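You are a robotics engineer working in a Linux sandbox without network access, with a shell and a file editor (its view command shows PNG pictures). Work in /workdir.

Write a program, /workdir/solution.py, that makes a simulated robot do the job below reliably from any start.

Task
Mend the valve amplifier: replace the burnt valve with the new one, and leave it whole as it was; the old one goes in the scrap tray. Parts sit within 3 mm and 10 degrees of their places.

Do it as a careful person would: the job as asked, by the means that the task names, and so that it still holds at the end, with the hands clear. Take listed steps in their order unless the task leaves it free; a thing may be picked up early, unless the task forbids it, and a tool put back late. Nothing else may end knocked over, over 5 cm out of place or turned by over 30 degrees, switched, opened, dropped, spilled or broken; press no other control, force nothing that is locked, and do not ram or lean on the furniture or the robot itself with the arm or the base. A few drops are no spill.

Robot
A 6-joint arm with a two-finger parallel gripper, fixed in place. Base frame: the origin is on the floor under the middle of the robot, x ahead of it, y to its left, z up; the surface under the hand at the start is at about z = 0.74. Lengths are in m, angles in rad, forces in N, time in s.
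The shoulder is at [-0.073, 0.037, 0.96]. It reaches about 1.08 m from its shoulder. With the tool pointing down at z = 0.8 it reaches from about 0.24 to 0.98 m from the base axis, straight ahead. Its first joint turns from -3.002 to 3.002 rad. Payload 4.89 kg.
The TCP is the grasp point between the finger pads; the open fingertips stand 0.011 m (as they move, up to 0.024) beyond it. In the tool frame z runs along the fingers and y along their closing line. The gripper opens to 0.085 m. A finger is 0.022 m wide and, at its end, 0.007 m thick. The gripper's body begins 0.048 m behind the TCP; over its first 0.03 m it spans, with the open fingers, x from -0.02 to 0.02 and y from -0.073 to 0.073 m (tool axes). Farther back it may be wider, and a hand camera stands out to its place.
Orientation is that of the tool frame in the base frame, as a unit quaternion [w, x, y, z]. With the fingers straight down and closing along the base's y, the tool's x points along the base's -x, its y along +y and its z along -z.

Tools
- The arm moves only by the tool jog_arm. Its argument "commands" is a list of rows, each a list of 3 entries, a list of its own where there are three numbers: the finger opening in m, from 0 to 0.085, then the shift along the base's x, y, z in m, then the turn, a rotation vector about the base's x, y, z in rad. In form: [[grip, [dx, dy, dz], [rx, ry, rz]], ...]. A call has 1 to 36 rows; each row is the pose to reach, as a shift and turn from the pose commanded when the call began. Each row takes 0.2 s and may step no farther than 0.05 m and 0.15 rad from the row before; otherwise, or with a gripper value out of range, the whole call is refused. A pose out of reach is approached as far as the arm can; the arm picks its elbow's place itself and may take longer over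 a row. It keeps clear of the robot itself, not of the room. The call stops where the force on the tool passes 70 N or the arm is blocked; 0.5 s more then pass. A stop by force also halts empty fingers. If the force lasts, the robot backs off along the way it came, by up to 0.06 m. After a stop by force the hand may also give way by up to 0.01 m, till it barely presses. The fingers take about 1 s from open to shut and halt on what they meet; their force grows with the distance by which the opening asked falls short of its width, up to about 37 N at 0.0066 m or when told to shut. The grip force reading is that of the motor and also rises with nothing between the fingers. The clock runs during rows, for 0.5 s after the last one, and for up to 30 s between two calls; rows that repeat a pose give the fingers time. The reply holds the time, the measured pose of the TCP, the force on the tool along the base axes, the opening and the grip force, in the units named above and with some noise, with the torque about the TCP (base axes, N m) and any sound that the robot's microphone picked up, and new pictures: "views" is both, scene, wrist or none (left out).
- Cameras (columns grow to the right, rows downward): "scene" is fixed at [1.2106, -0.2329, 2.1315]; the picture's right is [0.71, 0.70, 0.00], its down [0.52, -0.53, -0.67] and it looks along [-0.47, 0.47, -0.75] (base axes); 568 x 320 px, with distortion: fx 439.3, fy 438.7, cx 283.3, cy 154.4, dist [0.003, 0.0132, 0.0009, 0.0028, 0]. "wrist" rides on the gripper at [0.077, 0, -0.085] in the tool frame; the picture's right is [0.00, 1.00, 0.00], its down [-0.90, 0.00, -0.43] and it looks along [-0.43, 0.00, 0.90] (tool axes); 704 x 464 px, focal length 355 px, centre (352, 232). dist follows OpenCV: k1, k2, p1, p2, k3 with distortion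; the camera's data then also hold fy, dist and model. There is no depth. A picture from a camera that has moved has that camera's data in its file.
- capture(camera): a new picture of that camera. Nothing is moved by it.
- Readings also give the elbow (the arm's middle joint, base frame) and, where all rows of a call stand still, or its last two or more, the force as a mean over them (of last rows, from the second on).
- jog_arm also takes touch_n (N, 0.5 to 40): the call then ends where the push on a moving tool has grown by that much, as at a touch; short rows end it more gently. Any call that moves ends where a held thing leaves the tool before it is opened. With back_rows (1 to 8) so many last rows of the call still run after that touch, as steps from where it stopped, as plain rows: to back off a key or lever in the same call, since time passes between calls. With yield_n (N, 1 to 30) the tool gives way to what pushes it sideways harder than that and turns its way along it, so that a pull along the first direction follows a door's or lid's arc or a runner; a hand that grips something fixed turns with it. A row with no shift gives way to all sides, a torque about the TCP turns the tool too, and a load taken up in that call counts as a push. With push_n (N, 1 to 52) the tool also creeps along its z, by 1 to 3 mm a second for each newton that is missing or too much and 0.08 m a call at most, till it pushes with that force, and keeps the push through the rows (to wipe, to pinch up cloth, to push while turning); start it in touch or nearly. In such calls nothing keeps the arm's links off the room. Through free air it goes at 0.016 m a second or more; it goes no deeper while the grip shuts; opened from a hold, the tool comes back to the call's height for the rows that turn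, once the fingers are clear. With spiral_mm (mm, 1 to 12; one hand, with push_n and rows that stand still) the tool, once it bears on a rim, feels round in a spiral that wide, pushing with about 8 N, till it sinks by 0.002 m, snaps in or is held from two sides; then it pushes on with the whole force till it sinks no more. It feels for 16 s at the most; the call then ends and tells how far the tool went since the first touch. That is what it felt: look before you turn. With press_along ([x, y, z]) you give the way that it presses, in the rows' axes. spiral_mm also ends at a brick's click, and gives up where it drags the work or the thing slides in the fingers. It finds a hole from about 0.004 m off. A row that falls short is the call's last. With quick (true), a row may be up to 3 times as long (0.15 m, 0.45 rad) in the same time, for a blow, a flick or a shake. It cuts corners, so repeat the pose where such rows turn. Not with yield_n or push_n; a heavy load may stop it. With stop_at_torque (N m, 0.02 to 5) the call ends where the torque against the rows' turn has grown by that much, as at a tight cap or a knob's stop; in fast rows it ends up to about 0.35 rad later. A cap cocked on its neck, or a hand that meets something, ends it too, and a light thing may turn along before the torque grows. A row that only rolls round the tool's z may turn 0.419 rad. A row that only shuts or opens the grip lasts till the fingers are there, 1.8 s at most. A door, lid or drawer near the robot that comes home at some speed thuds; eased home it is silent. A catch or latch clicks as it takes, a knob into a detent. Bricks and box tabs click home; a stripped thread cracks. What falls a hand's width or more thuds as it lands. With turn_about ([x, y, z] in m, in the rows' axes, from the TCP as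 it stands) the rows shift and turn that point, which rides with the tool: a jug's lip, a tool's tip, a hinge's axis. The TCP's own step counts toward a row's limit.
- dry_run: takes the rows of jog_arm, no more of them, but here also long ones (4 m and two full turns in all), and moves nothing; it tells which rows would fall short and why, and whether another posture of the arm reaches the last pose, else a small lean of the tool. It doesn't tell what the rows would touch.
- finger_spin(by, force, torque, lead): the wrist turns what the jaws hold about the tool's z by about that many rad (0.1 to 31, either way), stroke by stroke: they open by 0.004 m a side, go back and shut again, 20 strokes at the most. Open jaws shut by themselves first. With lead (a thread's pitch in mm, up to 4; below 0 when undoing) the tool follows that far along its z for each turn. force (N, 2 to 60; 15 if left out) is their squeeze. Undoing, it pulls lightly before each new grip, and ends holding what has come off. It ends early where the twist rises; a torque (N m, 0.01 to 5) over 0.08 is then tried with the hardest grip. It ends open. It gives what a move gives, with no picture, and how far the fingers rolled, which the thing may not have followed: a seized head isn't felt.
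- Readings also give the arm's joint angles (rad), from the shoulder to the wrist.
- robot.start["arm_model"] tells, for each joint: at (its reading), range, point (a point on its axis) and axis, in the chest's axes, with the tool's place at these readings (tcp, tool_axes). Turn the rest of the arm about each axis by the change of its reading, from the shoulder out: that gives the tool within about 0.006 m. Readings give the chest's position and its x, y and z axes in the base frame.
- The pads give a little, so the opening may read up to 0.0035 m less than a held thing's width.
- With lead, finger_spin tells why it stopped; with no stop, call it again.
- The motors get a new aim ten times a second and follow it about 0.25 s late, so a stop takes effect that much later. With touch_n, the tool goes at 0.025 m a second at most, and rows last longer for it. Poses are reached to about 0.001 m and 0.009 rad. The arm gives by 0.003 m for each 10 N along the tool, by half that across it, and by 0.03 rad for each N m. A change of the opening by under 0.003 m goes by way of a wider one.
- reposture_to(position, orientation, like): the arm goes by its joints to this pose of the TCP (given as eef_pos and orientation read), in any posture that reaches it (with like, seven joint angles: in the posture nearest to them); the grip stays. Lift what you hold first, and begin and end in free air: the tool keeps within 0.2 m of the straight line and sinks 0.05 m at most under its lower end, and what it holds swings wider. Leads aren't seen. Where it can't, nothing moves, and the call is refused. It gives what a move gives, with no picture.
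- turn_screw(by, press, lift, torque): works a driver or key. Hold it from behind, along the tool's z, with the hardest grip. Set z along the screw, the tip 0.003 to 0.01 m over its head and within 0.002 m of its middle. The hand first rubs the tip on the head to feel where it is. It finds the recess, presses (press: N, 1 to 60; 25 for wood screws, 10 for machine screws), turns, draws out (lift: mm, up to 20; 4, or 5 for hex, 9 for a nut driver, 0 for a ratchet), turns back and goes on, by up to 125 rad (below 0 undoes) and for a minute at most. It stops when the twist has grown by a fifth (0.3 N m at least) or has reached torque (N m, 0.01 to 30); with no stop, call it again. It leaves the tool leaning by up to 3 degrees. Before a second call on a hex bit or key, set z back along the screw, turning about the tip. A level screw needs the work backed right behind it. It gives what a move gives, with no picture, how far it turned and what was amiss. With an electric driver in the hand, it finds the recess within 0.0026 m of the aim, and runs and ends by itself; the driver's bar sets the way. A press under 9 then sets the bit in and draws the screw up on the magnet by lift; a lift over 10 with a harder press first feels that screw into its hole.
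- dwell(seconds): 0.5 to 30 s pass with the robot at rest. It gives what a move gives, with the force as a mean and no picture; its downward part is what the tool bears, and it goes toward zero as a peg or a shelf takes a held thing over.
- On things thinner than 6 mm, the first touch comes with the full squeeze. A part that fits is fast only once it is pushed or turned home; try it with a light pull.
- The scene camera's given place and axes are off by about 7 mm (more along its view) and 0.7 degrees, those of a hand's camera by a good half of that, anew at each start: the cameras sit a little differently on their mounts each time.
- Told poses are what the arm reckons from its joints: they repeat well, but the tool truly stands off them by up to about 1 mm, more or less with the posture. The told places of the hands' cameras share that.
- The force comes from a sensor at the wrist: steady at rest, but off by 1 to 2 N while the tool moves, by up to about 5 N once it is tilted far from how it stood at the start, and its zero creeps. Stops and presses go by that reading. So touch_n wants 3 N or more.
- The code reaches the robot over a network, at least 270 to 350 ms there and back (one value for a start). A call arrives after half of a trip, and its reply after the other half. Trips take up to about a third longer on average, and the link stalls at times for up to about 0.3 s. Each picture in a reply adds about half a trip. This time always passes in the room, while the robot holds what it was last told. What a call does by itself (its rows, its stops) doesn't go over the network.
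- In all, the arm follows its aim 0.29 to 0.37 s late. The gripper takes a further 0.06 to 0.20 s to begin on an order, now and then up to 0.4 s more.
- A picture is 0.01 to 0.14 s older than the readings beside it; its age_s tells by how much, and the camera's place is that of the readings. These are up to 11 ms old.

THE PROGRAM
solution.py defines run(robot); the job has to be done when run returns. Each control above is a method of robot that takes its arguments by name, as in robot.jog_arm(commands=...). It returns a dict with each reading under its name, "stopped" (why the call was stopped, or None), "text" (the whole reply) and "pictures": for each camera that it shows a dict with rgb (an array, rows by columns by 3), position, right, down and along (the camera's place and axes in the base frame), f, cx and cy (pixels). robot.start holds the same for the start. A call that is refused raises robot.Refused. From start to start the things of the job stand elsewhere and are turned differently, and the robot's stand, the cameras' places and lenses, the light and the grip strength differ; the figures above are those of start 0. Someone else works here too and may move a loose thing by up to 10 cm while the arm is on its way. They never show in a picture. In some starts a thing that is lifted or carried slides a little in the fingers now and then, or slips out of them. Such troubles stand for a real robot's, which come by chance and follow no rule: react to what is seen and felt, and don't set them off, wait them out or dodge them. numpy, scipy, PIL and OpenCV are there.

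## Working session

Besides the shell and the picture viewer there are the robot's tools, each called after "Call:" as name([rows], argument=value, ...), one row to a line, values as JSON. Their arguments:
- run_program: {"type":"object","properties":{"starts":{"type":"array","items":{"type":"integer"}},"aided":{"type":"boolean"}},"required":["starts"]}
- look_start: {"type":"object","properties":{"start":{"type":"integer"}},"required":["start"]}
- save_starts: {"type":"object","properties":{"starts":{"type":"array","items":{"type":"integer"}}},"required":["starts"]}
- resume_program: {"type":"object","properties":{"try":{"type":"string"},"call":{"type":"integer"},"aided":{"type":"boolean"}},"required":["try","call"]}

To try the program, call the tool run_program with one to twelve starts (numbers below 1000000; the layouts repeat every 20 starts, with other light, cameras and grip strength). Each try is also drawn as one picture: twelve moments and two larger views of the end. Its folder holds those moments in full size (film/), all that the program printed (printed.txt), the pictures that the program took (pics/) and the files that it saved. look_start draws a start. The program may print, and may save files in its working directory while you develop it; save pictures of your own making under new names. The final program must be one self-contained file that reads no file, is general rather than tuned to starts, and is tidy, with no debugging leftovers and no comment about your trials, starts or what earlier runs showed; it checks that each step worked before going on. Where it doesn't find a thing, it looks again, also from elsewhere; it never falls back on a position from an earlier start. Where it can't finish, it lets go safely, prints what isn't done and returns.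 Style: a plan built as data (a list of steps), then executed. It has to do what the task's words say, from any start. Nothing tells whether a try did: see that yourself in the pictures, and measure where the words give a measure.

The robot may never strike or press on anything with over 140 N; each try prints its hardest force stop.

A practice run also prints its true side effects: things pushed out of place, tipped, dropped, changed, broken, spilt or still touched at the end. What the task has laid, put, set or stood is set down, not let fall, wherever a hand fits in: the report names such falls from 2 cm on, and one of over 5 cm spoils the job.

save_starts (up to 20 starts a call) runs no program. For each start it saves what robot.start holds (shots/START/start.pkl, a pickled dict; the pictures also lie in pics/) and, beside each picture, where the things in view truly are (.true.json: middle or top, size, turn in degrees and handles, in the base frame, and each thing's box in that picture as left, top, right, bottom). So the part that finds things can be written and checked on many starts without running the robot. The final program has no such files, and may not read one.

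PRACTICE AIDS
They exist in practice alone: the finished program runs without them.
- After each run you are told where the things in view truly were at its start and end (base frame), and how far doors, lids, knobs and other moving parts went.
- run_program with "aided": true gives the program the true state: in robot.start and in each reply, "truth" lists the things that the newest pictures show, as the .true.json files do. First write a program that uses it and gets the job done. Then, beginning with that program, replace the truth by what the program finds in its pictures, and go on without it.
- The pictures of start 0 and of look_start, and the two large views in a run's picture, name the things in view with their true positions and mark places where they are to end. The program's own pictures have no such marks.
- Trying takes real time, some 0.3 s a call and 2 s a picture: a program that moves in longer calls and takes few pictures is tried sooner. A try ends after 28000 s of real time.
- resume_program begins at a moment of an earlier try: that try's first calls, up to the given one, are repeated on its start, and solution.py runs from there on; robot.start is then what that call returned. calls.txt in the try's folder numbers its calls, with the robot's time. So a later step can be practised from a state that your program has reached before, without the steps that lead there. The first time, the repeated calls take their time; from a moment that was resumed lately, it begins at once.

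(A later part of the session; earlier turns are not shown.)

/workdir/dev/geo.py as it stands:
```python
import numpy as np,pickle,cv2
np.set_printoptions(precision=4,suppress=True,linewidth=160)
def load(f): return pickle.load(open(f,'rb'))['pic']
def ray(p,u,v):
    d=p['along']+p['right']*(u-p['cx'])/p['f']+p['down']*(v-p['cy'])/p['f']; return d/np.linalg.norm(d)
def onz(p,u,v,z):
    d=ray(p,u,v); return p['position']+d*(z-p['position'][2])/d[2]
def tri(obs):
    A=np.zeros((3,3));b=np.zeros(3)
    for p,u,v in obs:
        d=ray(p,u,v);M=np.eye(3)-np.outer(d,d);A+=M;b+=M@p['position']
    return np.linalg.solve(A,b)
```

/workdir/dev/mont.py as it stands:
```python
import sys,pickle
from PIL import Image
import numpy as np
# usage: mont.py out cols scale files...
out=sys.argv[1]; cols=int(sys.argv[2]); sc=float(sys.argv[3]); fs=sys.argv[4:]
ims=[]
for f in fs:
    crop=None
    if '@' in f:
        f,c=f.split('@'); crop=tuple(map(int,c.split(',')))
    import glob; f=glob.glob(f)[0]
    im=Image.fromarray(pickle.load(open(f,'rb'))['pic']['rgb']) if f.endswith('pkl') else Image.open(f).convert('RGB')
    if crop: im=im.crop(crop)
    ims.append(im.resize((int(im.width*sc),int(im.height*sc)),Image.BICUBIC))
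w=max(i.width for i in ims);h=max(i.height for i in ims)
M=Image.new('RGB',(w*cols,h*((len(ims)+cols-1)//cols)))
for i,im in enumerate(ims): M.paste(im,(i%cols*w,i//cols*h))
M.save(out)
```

```bash
cd /workdir; for s in 0 4 19; do echo == $s; grep -v '^ ' runs/008_start$s/printed.txt; done; sed -n '/STEP find the new/,/STEP tell/p' runs/008_start19/printed.txt | cut -c1-170 | head -70
```

```text
== 0
STEP find the amplifier True call 19
STEP find the new valve and the scrap tray True call 33
STEP stand the new valve ready True call 33
Setback (take the cage off): the amplifier is not in sight.
Setback (take the cage off): the amplifier is not in sight.
Setback (take the cage off): the amplifier is not in sight.
Setback (take the cage off): the amplifier is not in sight.
Setback (take the cage off): the amplifier is not in sight.
Setback (take the cage off): the amplifier is not in sight.
STEP take the cage off False call 164
Not done: take the cage off; tell which valve is burnt; lay the burnt valve in the scrap tray; press the new valve home, stripe to the arrow; put the cage back; take the hand away.
== 4
STEP find the amplifier True call 17
STEP find the new valve and the scrap tray True call 32
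Setback (stand the new valve ready): the new valve does not stay upright.
STEP stand the new valve ready True call 148
STEP take the cage off True call 178
STEP tell which valve is burnt True call 181
Setback (lay the burnt valve in the scrap tray): the burnt valve is no longer where it was.
STEP lay the burnt valve in the scrap tray True call 232
Setback (press the new valve home, stripe to the arrow): the new valve does not go in.
Setback (press the new valve home, stripe to the arrow): the amplifier is not in sight.
Setback (press the new valve home, stripe to the arrow): the new valve does not go in.
The new valve sits 0.8 mm and 0.5 degrees off.
STEP press the new valve home, stripe to the arrow True call 312
Setback (put the cage back): the cage does not go in.
Setback (put the cage back): the amplifier is not in sight.
Setback (put the cage back): the amplifier is not in sight.
Setback (put the cage back): the amplifier is not in sight.
Setback (put the cage back): the amplifier is not in sight.
Setback (put the cage back): the amplifier is not in sight.
STEP put the cage back False call 382
Not done: put the cage back; take the hand away.
== 19
STEP find the amplifier True call 18
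STEP find the new valve and the scrap tray True call 36
STEP stand the new valve ready True call 36
STEP take the cage off True call 65
Setback (tell which valve is burnt): no valve looks burnt.
Setback (tell which valve is burnt): the amplifier is not in sight.
STEP tell which valve is burnt True call 92
STEP lay the burnt valve in the scrap tray True call 126
The new valve sits 0.8 mm and 2.1 degrees off.
STEP press the new valve home, stripe to the arrow True call 167
The cage sits 0.5 mm and 0.1 degrees off.
STEP put the cage back True call 194
STEP take the hand away True call 197
Done.
STEP find the new valve and the scrap tray True call 36
STEP stand the new valve ready True call 36
  choose cage ([580.4, 620.6, 920.5, 89.8, 0.0, 0.0], [-0.0, -0.0, 124.5, 90.0, 0.0, 0.0]) 0.0
   jog 37 t 86.3 1  [497.1, 477.4, 953.5, 101.3, 14.5, -0.1] w 0.0421 0.1 F [-1.25, 0.58, -0.84]  
   jog 38 t 88.7 7  [580.7, 620.7, 970.3, 90.2, -0.2, -0.1] w 0.0421 0.1 F [-0.3, 0.3, -0.1]  
   jog 39 t 89.8 1  [580.7, 620.8, 970.4, 89.6, 0.1, 0.4] w 0.0424 0.0 F [-0.1, 0.0, -0.4]  
   pic 40 
  fit confirm cage 0.88 [579.9, 620.9, 795.8, 0.1, 0.1, -0.1] d [-0.5, 0.3, -0.2, 0.1, 0.1, 0.0]
   jog 41 t 91.4 1  [579.6, 621.2, 970.4, 90.0, 0.2, -0.2] w 0.0424 0.1 F [-0.4, 0.6, -0.2]  
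   jog 42 t 94.9 13 4 [580.3, 620.4, 920.4, 90.0, 0.2, -0.2] w 0.0421 0.0 F [0.2, -0.1, -0.1]  
   pic 43 
  fit confirm cage 0.93 [579.8, 620.9, 795.8, 0.1, 0.1, -0.2] d [-0.0, 0.0, 0.0, 0.0, 0.0, -0.0]
   jog 44 t 96.6 1  [580.5, 620.5, 920.6, 89.5, 0.2, 0.5] w 0.0424 0.1 F [-0.3, 0.0, 0.5]  
   jog 45 t 98.3 1  [580.0, 620.5, 920.7, 89.5, 0.2, 0.5] w 0.0221 22.9 F [-0.97, -0.11, 0.37]  
   jog 46 t 100.6 7  [580.2, 620.7, 945.8, 89.5, 0.2, 0.5] w 0.0221 22.4 F [-0.1, 0.3, -3.5] pop 
   jog 47 t 104.2 13  [580.1, 620.7, 1024.8, 89.5, 0.2, 0.5] w 0.0221 22.6 F [0.3, 0.1, -3.8]  
   jog 48 t 110.0 24  [249.7, 554.3, 1024.8, 164.0, -0.2, 0.6] w 0.0221 22.9 F [0.2, 0.6, -2.4]  
   jog 49 t 112.7 9  [180.1, 540.8, 1024.9, 179.5, 0.1, 0.1] w 0.0221 22.7 F [0.0, 0.3, -2.8]  
   jog 50 t 117.8 21  [180.5, 540.1, 895.3, 179.5, 0.1, 0.1] w 0.0221 23.1 F [-0.1, 0.5, -3.0]  
   pic 51 valve cage [0.181, 0.54, 0.828] 90.0 0
  fit hover cage 0.6 [182.9, 540.6, 770.1, -0.6, -0.6, 90.1] d [-0.7, -2.2, 0.2, -0.9, 0.3, 0.3]
  fit hover cage 0.55 [182.8, 540.6, 770.1, -0.5, -0.6, 90.3] d [-0.7, -2.2, 0.2, -0.8, 0.2, 0.4]
   jog 52 t 119.5 1  [180.7, 540.1, 895.5, 179.5, 0.8, 0.3] w 0.0221 23.1 F [-0.2, 0.0, -3.0]  
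   jog 53 t 121.6 6 4 [179.7, 541.1, 871.4, 179.0, 0.8, 0.4] w 0.0221 22.3 F [-0.1, 0.1, -2.5]  
   jog 54 t 124.2 15 3 [179.8, 541.0, 865.0, 179.0, 1.1, 0.0] w 0.0221 22.4 F [0.1, 0.0, -2.7]  stopped in row 9: the force on the tool 
   jog 55 t 125.7 1  [179.8, 541.1, 865.1, 179.0, 1.1, 0.0] w 0.0421 0.0 F [-0.29, 0.16, -0.7]  
   jog 56 t 129.2 13  [179.7, 541.1, 914.7, 179.0, 1.1, 0.0] w 0.0421 0.1 F [0.3, 0.2, -0.4]  
   jog 57 t 134.0 19  [613.7, 572.2, 1120.5, 118.6, -11.6, 0.0] w 0.0421 0.1 F [-0.3, -0.3, 0.4]  
   jog 58 t 135.1 1  [612.7, 573.4, 1120.3, 118.7, -11.6, 0.0] w 0.0421 0.1 F [0.3, -0.1, 0.1]  
   pic 59 valve cage [0.179, 0.541, 0.798] 90.0 0
   jog 60 t 138.0 7  [468.8, 630.4, 1119.9, 118.4, -11.4, -0.4] w 0.0421 0.0 F [0.1, -0.1, 0.4]  
   jog 61 t 139.1 1  [469.2, 630.4, 1120.1, 118.2, -11.2, 0.4] w 0.0421 0.1 F [0.2, -0.7, 0.0]  
   pic 62 
   jog 63 t 142.6 10  [218.2, 631.9, 1119.5, 118.4, -11.4, -0.2] w 0.0421 0.0 F [0.1, 0.3, 0.1]  
   jog 64 t 143.7 1  [219.2, 631.4, 1120.3, 118.5, -11.4, -0.1] w 0.0421 0.0 F [1.0, -0.2, 0.1]  
   pic 65 
  search open_amplifier 21 [([521.8, 620.6, 739.9], 0.52), ([521.8, 620.6, 739.9], 0.52)] 1.7
  search leaflet 21 [([590.6, 808.3, 741.6], 0.65), ([589.6, 808.3, 741.3], 0.65)] 0.9
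  search stand 54 [([409.1, 490.6, 739.8], 0.92), ([409.1, 490.6, 739.9], 0.92)] 0.4
  search tray 96 [([728.9, 482.1, 739.1], 0.84), ([728.9, 482.1, 739.1], 0.84)] 0.5
  fit seek cage 0.65 [178.4, 542.8, 740.3, 0.3, 0.1, 89.5] d [1.7, 1.1, 0.0, -0.0, -0.0, -0.1]
  fit seek valve 0.56 [498.8, 513.3, 741.0, 2.5, 0.0, 0.2] d [-0.2, 0.9, -0.0, -0.0, -0.0, 0.0]
STEP take the cage off True call 65
   jog 66 t 151.6 14  [522.4, 570.3, 949.1, 90.1, 8.2, 0.1] w 0.0421 0.1 F [-0.2, 0.4, -0.5]  
   jog 67 t 152.7 1  [521.0, 570.7, 950.2, 89.7, 8.9, 0.2] w 0.0421 0.0 F [-0.6, 0.0, -0.6]  
   pic 68 
Setback (tell which valve is burnt): no valve looks burnt.
   jog 69 t 154.3 1  [521.2, 570.6, 950.2, 89.7, 8.9, 0.2] w 0.0421 0.2 F [-0.59, 0.27, -0.5]  
   jog 70 t 156.9 8  [521.0, 570.8, 980.4, 89.7, 8.9, 0.2] w 0.0421 0.0 F [-0.6, -0.2, -1.0]  
   jog 71 t 160.2 12  [403.5, 600.4, 1120.0, 61.3, -11.4, -0.2] w 0.0421 0.1 F [0.6, 0.0, 0.5]  
   jog 72 t 161.3 1  [402.9, 600.8, 1119.8, 61.3, -11.4, -0.2] w 0.0421 0.0 F [0.9, 0.0, 0.6]  
   pic 73 
   jog 74 t 164.4 8  [203.8, 601.0, 1120.3, 61.4, -11.4, 0.4] w 0.0421 0.0 F [0.7, -0.2, 0.8]  
   jog 75 t 165.6 1  [204.0, 601.3, 1119.2, 61.3, -11.5, -0.1] w 0.0421 0.1 F [0.9, -0.1, 0.9]  
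   pic 76 
   jog 77 t 169.0 10  [-47.2, 602.1, 1120.3, 61.3, -11.3, -0.2] w 0.0421 0.0 F [0.6, -0.1, 0.6]  
   jog 78 t 170.1 1  [-46.0, 601.4, 1120.1, 60.9, -11.5, 0.4] w 0.0421 0.1 F [0.9, -0.1, 0.8]  
   pic 79 
  search open_amplifier 21 [([523.6, 661.1, 739.8], 0.22), ([523.7, 661.0, 739.8], 0.21)] 1.5
Setback (tell which valve is burnt): the amplifier is not in sight.
   jog 80 t 173.2 1  [-46.1, 601.5, 1120.0, 60.9, -11.5, 0.4] w 0.0421 0.1 F [0.77, 0.2, 0.58]  
   jog 81 t 178.8 23  [521.1, 540.1, 1119.6, 90.0, -11.8, -0.1] w 0.0421 0.0 F [0.3, -0.2, 0.2]  
   jog 82 t 179.9 1  [521.7, 541.1, 1120.0, 90.0, -11.7, -0.2] w 0.0421 0.1 F [-0.1, -0.4, 0.7]  
   pic 83 
   jog 84 t 183.0 8  [321.6, 541.4, 1120.1, 90.0, -11.1, -0.1] w 0.0421 0.1 F [1.4, -0.1, 0.2]  
   jog 85 t 184.1 1  [321.7, 540.7, 1120.0, 89.6, -11.5, 0.3] w 0.0421 0.1 F [0.3, 0.3, 0.0]  
   pic 86 
   jog 87 t 187.7 10  [71.3, 541.4, 1119.6, 90.1, -11.5, -0.2] w 0.0421 0.1 F [1.3, -0.1, -0.2]  
   jog 88 t 188.8 1  [71.6, 541.4, 1119.7, 90.1, -11.5, -0.2] w 0.0421 0.0 F [1.1, -0.1, 0.2]  
   pic 89 
```

```bash
cd /workdir && sed -n '/STEP find the amp/,/STEP stand/p' runs/008_start4/printed.txt | grep -v 'search [ltsc]' | awk '!/jog/ || /stopped/ || /w 0.0[23]/' | grep -v 'pic [0-9]* $' | cut -c1-160 | head -64; grep -B3 'burnt valve is no longer' runs/008_start4/printed.txt | cut -c1-160
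```

```text
STEP find the amplifier True call 17
  search valve 28 [([409.3, 515.6, 740.1], 0.41), ([399.1, 517.0, 740.0], 0.39)] 0.6
  search valve 900 [([402.9, 505.8, 756.9], 0.65), ([442.7, 527.7, 757.3], 0.53)] 4.5
  search valve 14 [([473.0, 598.5, 795.9], 0.41), ([473.0, 598.5, 795.9], 0.41)] 0.4
  search valve 360 [([578.6, 596.9, 812.1], 0.54), ([584.4, 594.0, 812.7], 0.48)] 1.9
  fit examine valve 0.62 [403.0, 506.7, 755.3, -82.0, 47.6, -45.9] d [-0.8, 1.6, 0.6, 0.2, 0.6, 0.4]
STEP find the new valve and the scrap tray True call 32
  choose new valve None 0.0
  choose new valve ([440.9, 528.7, 769.9, 30.1, 21.5, -0.0], [-0.0, -15.7, 43.4, -90.0, 67.1, -180.0]) 0.2
  fit confirm valve 0.77 [403.6, 507.8, 754.5, -82.2, 47.7, -46.5] d [-0.7, 0.8, 1.1, -0.1, 0.4, 0.0]
  fit confirm valve 0.65 [404.3, 508.9, 754.3, -82.0, 47.8, -46.7] d [-0.6, 0.1, 1.2, 0.1, 0.2, -0.0]
   jog 41 t 93.3 1  [442.1, 530.3, 769.4, 29.7, 21.5, -0.1] w 0.0285 28.1 F [-0.97, -1.51, -0.13]  
   jog 42 t 95.7 7  [442.4, 530.4, 794.1, 29.7, 21.5, -0.1] w 0.0285 27.4 F [-1.9, -1.4, -0.8]  
   jog 43 t 101.5 24  [441.9, 530.1, 944.4, 29.7, 21.5, -0.1] w 0.0285 27.5 F [-1.4, -1.4, -1.3]  
   jog 44 t 106.0 17  [241.0, 596.1, 943.5, 90.1, 20.9, 0.1] w 0.0285 28.1 F [0.1, -1.6, -0.7]  
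   jog 45 t 111.5 23  [240.2, 596.9, 801.2, 90.0, 21.2, -0.2] w 0.0285 27.2 F [0.1, -1.3, 0.0]  
   pic 46 valve [0.24, 0.597, 0.787] -11.0 92
  fit hover valve 0.68 [240.5, 552.9, 786.3, -91.8, 0.3, -0.4] d [-0.5, 0.0, -0.7, 0.1, 0.4, -0.1]
  fit hover valve 0.68 [240.5, 552.9, 786.3, -91.8, 0.4, -0.4] d [-0.5, 0.0, -0.7, 0.1, 0.4, -0.1]
   jog 47 t 113.3 1  [240.2, 596.9, 800.9, 90.5, 21.2, -0.1] w 0.0285 27.8 F [0.7, -1.4, 0.0]  
   jog 48 t 115.5 6 4 [240.8, 596.9, 778.0, 90.5, 21.2, -0.1] w 0.0285 28.0 F [-0.5, -1.1, -0.4]  
   jog 49 t 118.5 16 3 [241.0, 597.2, 769.7, 90.5, 21.2, -0.1] w 0.0285 28.3 F [-0.9, -1.4, 0.7]  stopped in row 11: the force on the tool
   pic 54 valve [0.241, 0.597, 0.755] -9.0 92
  fit seek valve 0.41 [239.8, 552.9, 753.5, -91.7, -0.0, -0.1] d [-0.9, 1.4, 0.0, 0.0, 0.0, 0.0]
  search valve 31 [([489.3, 567.5, 739.9], 0.34), ([243.1, 580.8, 740.0], 0.28)] 0.5
  search valve 900 [([242.4, 551.0, 756.4], 0.69), ([242.5, 551.0, 756.4], 0.69)] 3.9
  search valve 14 [([404.2, 605.8, 796.1], 0.32), ([404.4, 605.7, 796.1], 0.31)] 0.3
  search valve 480 [([516.3, 682.6, 812.9], 0.37), ([539.4, 705.4, 812.7], 0.32)] 2.1
  fit examine valve 0.56 [242.0, 551.3, 756.2, -93.2, -0.1, 0.5] d [-0.4, 0.2, 0.3, -1.6, 0.8, 0.3]
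  choose new valve ([241.4, 623.7, 767.3, 90.4, -35.9, -0.0], [-0.0, -15.1, 71.7, 90.0, 57.3, 0.0]) 0.1
  fit confirm valve 0.62 [242.0, 550.8, 755.4, -93.4, -0.0, -0.0] d [-0.0, 0.8, -0.4, -0.2, 0.4, -0.0]
  fit confirm valve 0.69 [241.8, 550.5, 755.1, -93.5, 0.2, -0.2] d [-0.1, 0.3, -0.3, -0.1, 0.3, 0.0]
   jog 76 t 182.7 1  [242.6, 623.2, 766.1, 89.6, -36.2, -0.4] w 0.0285 27.7 F [-1.04, 0.69, -0.06]  
   jog 77 t 185.1 7  [242.5, 623.1, 790.9, 89.6, -36.2, -0.4] w 0.0285 27.5 F [-1.5, 0.6, -0.3]  
   jog 78 t 186.6 2  [242.2, 623.0, 800.9, 89.6, -36.2, -0.4] w 0.0285 28.4 F [-1.1, 0.3, -0.8]  
   jog 79 t 192.0 22  [101.5, 543.3, 841.0, 89.5, 57.6, 0.4] w 0.0285 27.9 F [0.3, -2.3, 0.7]  
   jog 80 t 193.1 1  [100.3, 543.3, 841.3, 90.2, 57.3, -0.5] w 0.0285 27.6 F [-0.2, -3.9, 0.1]  
   pic 81 valve [0.1, 0.556, 0.816] 79.0 2
  fit hover valve 0.46 [101.1, 558.1, 769.9, -2.0, 0.2, -0.0] d [0.1, -0.8, 0.7, -1.9, 0.2, -0.1]
  fit hover valve 0.48 [101.3, 557.9, 768.7, -1.7, -0.5, -0.3] d [0.3, -1.0, -0.5, -1.6, -0.5, -0.3]
   jog 82 t 194.9 1  [100.8, 542.5, 841.9, 89.1, 59.0, 0.8] w 0.0285 27.9 F [-0.5, -3.5, 0.4]  
   jog 83 t 197.0 6 4 [101.4, 542.0, 818.1, 89.6, 58.9, 0.7] w 0.0285 28.0 F [-0.2, -2.0, 0.2]  
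   jog 84 t 199.7 15 3 [101.8, 542.1, 811.0, 89.7, 59.0, 0.7] w 0.0285 27.8 F [-0.6, -1.9, 1.8]  stopped in row 9: the force on the tool 
   pic 89 valve [0.097, 0.499, 0.756] -169.0 92
  fit seek valve 0.15 [99.2, 555.9, 739.0, 0.0, 0.0, 0.2] d [-1.7, -2.7, -0.0, 0.0, -0.0, -0.0]
  search valve 37 [([96.1, 526.2, 740.2], 0.4), ([96.7, 526.2, 740.1], 0.39)] 0.6
  search valve 1230 [([94.6, 542.0, 756.0], 0.57), ([95.5, 541.3, 755.9], 0.55)] 5.2
  search valve 9 [([373.8, 690.8, 795.8], 0.43), ([373.7, 690.7, 795.8], 0.42)] 0.2
  search valve 300 [([444.8, 685.8, 812.4], 0.4), ([511.1, 603.9, 812.7], 0.37)] 1.3
  fit examine valve 0.73 [93.4, 543.6, 754.5, -5.4, 124.7, -124.8] d [1.0, 1.6, -1.7, 1.7, 0.1, 0.2]
  choose new valve ([100.0, 468.1, 766.1, -85.0, -49.9, 0.0], [-0.0, -11.6, 75.8, 90.0, 40.1, 0.0]) 0.1
  fit confirm valve 0.73 [93.7, 544.4, 753.0, -5.0, 125.3, -124.6] d [-0.4, 1.5, -0.8, -0.4, 0.4, 0.0]
  fit confirm valve 0.85 [94.1, 544.7, 752.2, -4.8, 125.5, -124.6] d [-0.4, 0.9, -0.3, -0.1, 0.2, 0.0]
   jog 112 t 271.8 1  [100.1, 469.0, 778.0, -85.6, -50.3, 0.0] w 0.0285 27.5 F [-0.34, -2.76, 1.27]  
   jog 113 t 274.1 7  [100.1, 469.0, 802.8, -85.8, -50.4, 0.0] w 0.0285 28.2 F [-0.6, -2.6, -0.8]  
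   jog 114 t 276.1 4  [100.0, 469.1, 822.3, -85.8, -50.4, 0.0] w 0.0285 27.6 F [-0.8, -3.0, 0.1]  
   jog 115 t 281.9 24  [146.6, 497.2, 830.4, -26.5, -19.7, -0.0] w 0.0285 27.6 F [-0.5, -0.7, 0.0]  
   jog 116 t 287.6 24  [225.0, 543.2, 842.7, 70.9, 30.2, 0.0] w 0.0285 28.1 F [-1.2, -2.4, 0.5]  
   jog 117 t 291.2 13  [240.0, 552.3, 844.5, 89.6, 40.1, 0.2] w 0.0285 27.8 F [-0.6, -2.1, 0.3]  
   jog 118 t 292.4 1  [240.0, 552.3, 845.4, 90.5, 39.8, -0.3] w 0.0285 28.0 F [-1.2, -2.3, -0.3]  
   pic 119 valve [0.241, 0.577, 0.817] -73.0 2
  fit hover valve 0.74 [242.5, 579.5, 769.0, 0.5, -1.4, 0.7] d [1.2, 0.9, -0.6, 0.9, -1.3, 0.5]
  fit hover valve 0.74 [242.5, 579.4, 769.0, 0.3, -1.5, 0.6] d [1.2, 0.8, -0.5, 0.7, -1.3, 0.4]
   jog 120 t 294.2 1  [240.1, 552.3, 845.2, 88.7, 39.6, 1.5] w 0.0285 27.8 F [-0.4, -2.0, -0.3]  
   jog 185 t 448.4 1  [542.0, 612.2, 907.3, 158.0, 57.6, -0.4] w 0.042 0.1 F [0.0, -0.3, 1.0]  
   pic 186 
  fit confirm burnt_valve 0.19 [527.3, 619.5, 784.8, 0.0, -0.0, 67.7] d [1.0, 0.6, -0.7, 0.0, -0.0, -0.0]
Setback (lay the burnt valve in the scrap tray): the burnt valve is no longer where it was.
```

```bash
cd /workdir && grep -E '(jog|pic) (8[4-6]|10[6-9]|11[0-2]|12[1-8]) ' runs/008_start4/printed.txt | cut -c1-150; sed -n '110,113p' runs/008_start4/calls.txt | cut -c1-400; grep -E 'pic.* valve \[' runs/008_start4/printed.txt | cut -c1-60 | sed -n 6,12p; python3 dev/mont.py /tmp/a.png 3 0.7 runs/008_start4/v081.pkl runs/008_start4/v110.pkl runs/008_start4/v119.pkl
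```

```text
   jog 84 t 199.7 15 3 [101.8, 542.1, 811.0, 89.7, 59.0, 0.7] w 0.0285 27.8 F [-0.6, -1.9, 1.8]  stopped in row 9: the force on the tool 
   jog 85 t 201.1 1  [101.8, 542.1, 811.0, 89.6, 58.9, 0.7] w 0.0425 0.1 F [-0.36, -2.19, 1.47]  
   jog 86 t 204.7 13  [101.5, 542.0, 860.9, 89.5, 58.9, 0.8] w 0.0425 0.2 F [0.0, -3.1, 0.4]  
   jog 106 t 263.5 1  [99.7, 468.4, 816.1, -85.2, -49.8, 0.2] w 0.0425 0.1 F [-0.2, -2.8, 1.3]  
   pic 107 
   jog 108 t 265.2 1  [99.8, 468.3, 814.9, -85.1, -50.5, 0.1] w 0.0425 0.0 F [-0.3, -2.0, 1.2]  
   jog 109 t 268.5 13 4 [100.2, 469.0, 778.0, -85.7, -50.5, -0.0] w 0.0425 0.0 F [-0.6, -2.6, 1.4]  
   pic 110 
   jog 111 t 270.2 4  [100.1, 468.9, 778.0, -85.7, -50.5, -0.0] w 0.0425 0.1 F [-0.4, -2.7, 1.4]  
   jog 112 t 271.8 1  [100.1, 469.0, 778.0, -85.6, -50.3, 0.0] w 0.0285 27.5 F [-0.34, -2.76, 1.27]  
   jog 121 t 296.4 6 4 [241.1, 553.2, 823.7, 88.0, 39.1, 1.9] w 0.0285 27.5 F [-0.2, -1.9, 0.6]  
   jog 122 t 299.4 16 3 [240.6, 552.7, 815.2, 87.9, 39.1, 1.9] w 0.0285 27.6 F [-0.2, -1.6, 1.2]  stopped in row 11: the force on the tool
   jog 123 t 301.0 1  [240.5, 552.7, 815.3, 88.8, 38.9, 1.4] w 0.042 0.0 F [-0.13, -1.93, 0.66]  
   jog 124 t 304.6 13  [240.4, 552.8, 865.2, 88.8, 38.9, 1.4] w 0.042 0.0 F [0.1, -1.6, -0.2]  
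   jog 125 t 308.4 14  [480.9, 538.3, 1119.3, 89.5, -11.2, -0.0] w 0.042 0.0 F [-1.3, -0.4, -0.5]  
   jog 126 t 309.6 1  [479.9, 539.3, 1119.2, 89.9, -11.5, -0.3] w 0.042 0.0 F [-0.3, -0.1, -1.3]  
   pic 127 valve [0.241, 0.575, 0.786] -74.0 0
   jog 128 t 312.8 8  [280.7, 538.4, 1119.5, 89.9, -11.5, 0.2] w 0.042 0.0 F [-0.2, 0.1, 0.3]  
110 268.8 s capture
111 270.2 s jog_arm
112 271.8 s jog_arm
113 274.1 s jog_arm
   pic 119 valve [0.241, 0.577, 0.817] -73.0 2
   pic 127 valve [0.241, 0.575, 0.786] -74.0 0
   pic 214 burnt valve [0.64, 0.478, 0.832] 94.0 92
   pic 224 burnt valve [0.642, 0.489, 0.759] 93.0 92
   pic 251 valve [0.54, 0.616, 0.884] -1.0 0
   pic 254 valve [0.538, 0.619, 0.86] 1.0 0
   pic 261 valve [0.56, 0.606, 1.09] 28.0 12
```

View /tmp/a.png

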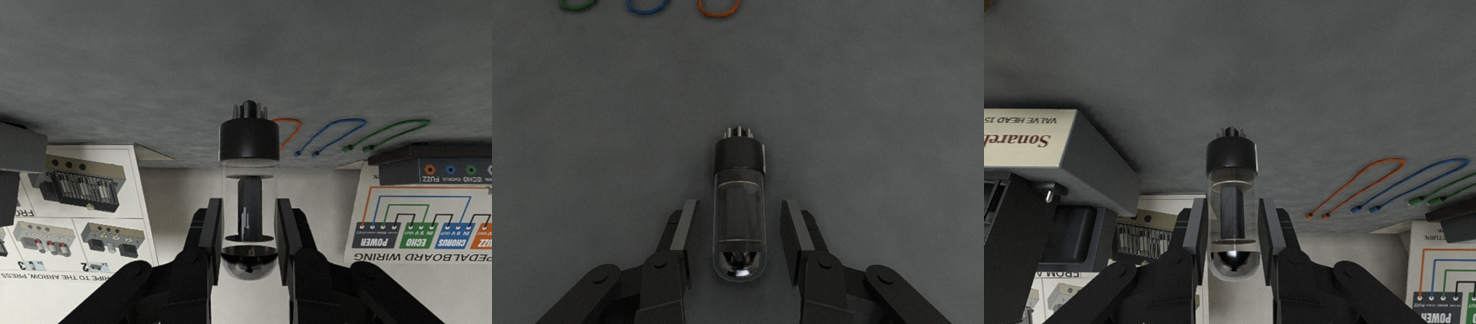

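```bash
cd /workdir && python3 - <<'E'
exec(open('dev/geo.py').read())
p=pickle.load(open('shots/0/start.pkl','rb'))['pictures']['scene']
for u,v in ((18,200),(152,206),(72,262)): print(onz(p,u,v,0.797))
p=pickle.load(open('shots/6/start.pkl','rb'))['pictures']['scene']
for u,v in ((100,148),(119,187),(5,237)): print(onz(p,u,v,0.797))
print(pickle.load(open('runs/008_start4/v110.pkl','rb'))['read']['text'])
E
```

```text
[-0.1724 -0.2434  0.797 ]
[0.2056 0.0931 0.797 ]
[ 0.2078 -0.2249  0.797 ]
[0.0301 0.1235 0.797 ]
[0.1922 0.1116 0.797 ]
[ 0.1543 -0.1549  0.797 ]
t: 268.5
eef_pos: [0.1002, 0.469, 0.778]
orientation: [-0.313, 0.615, 0.663, 0.29]
force: [-0.6, -2.6, 1.4]
moment: [0.08, -0.04, -0.07]
gripper_width: 0.0425
grasp_force: 0.0
joint angles: [0.899, 0.89, 0.0, 2.644, 4.262, 1.021, 2.609]
elbow: [0.2597, 0.2629, 1.2278]
out of reach, approached as far as the arm can: row 11 (row 11: the arm would meet the robot's body; short by 0.006 m and 0.0 rad)
joints allow a turn about the tool's z of: [0.349, -5.585]
chest position: [0.0001, -0.0002, 0.96]
chest axes: [[1.0, 0.0, 0.0], [0.0, 1.0, 0.0], [0.0, 0.0, 1.0]]
```

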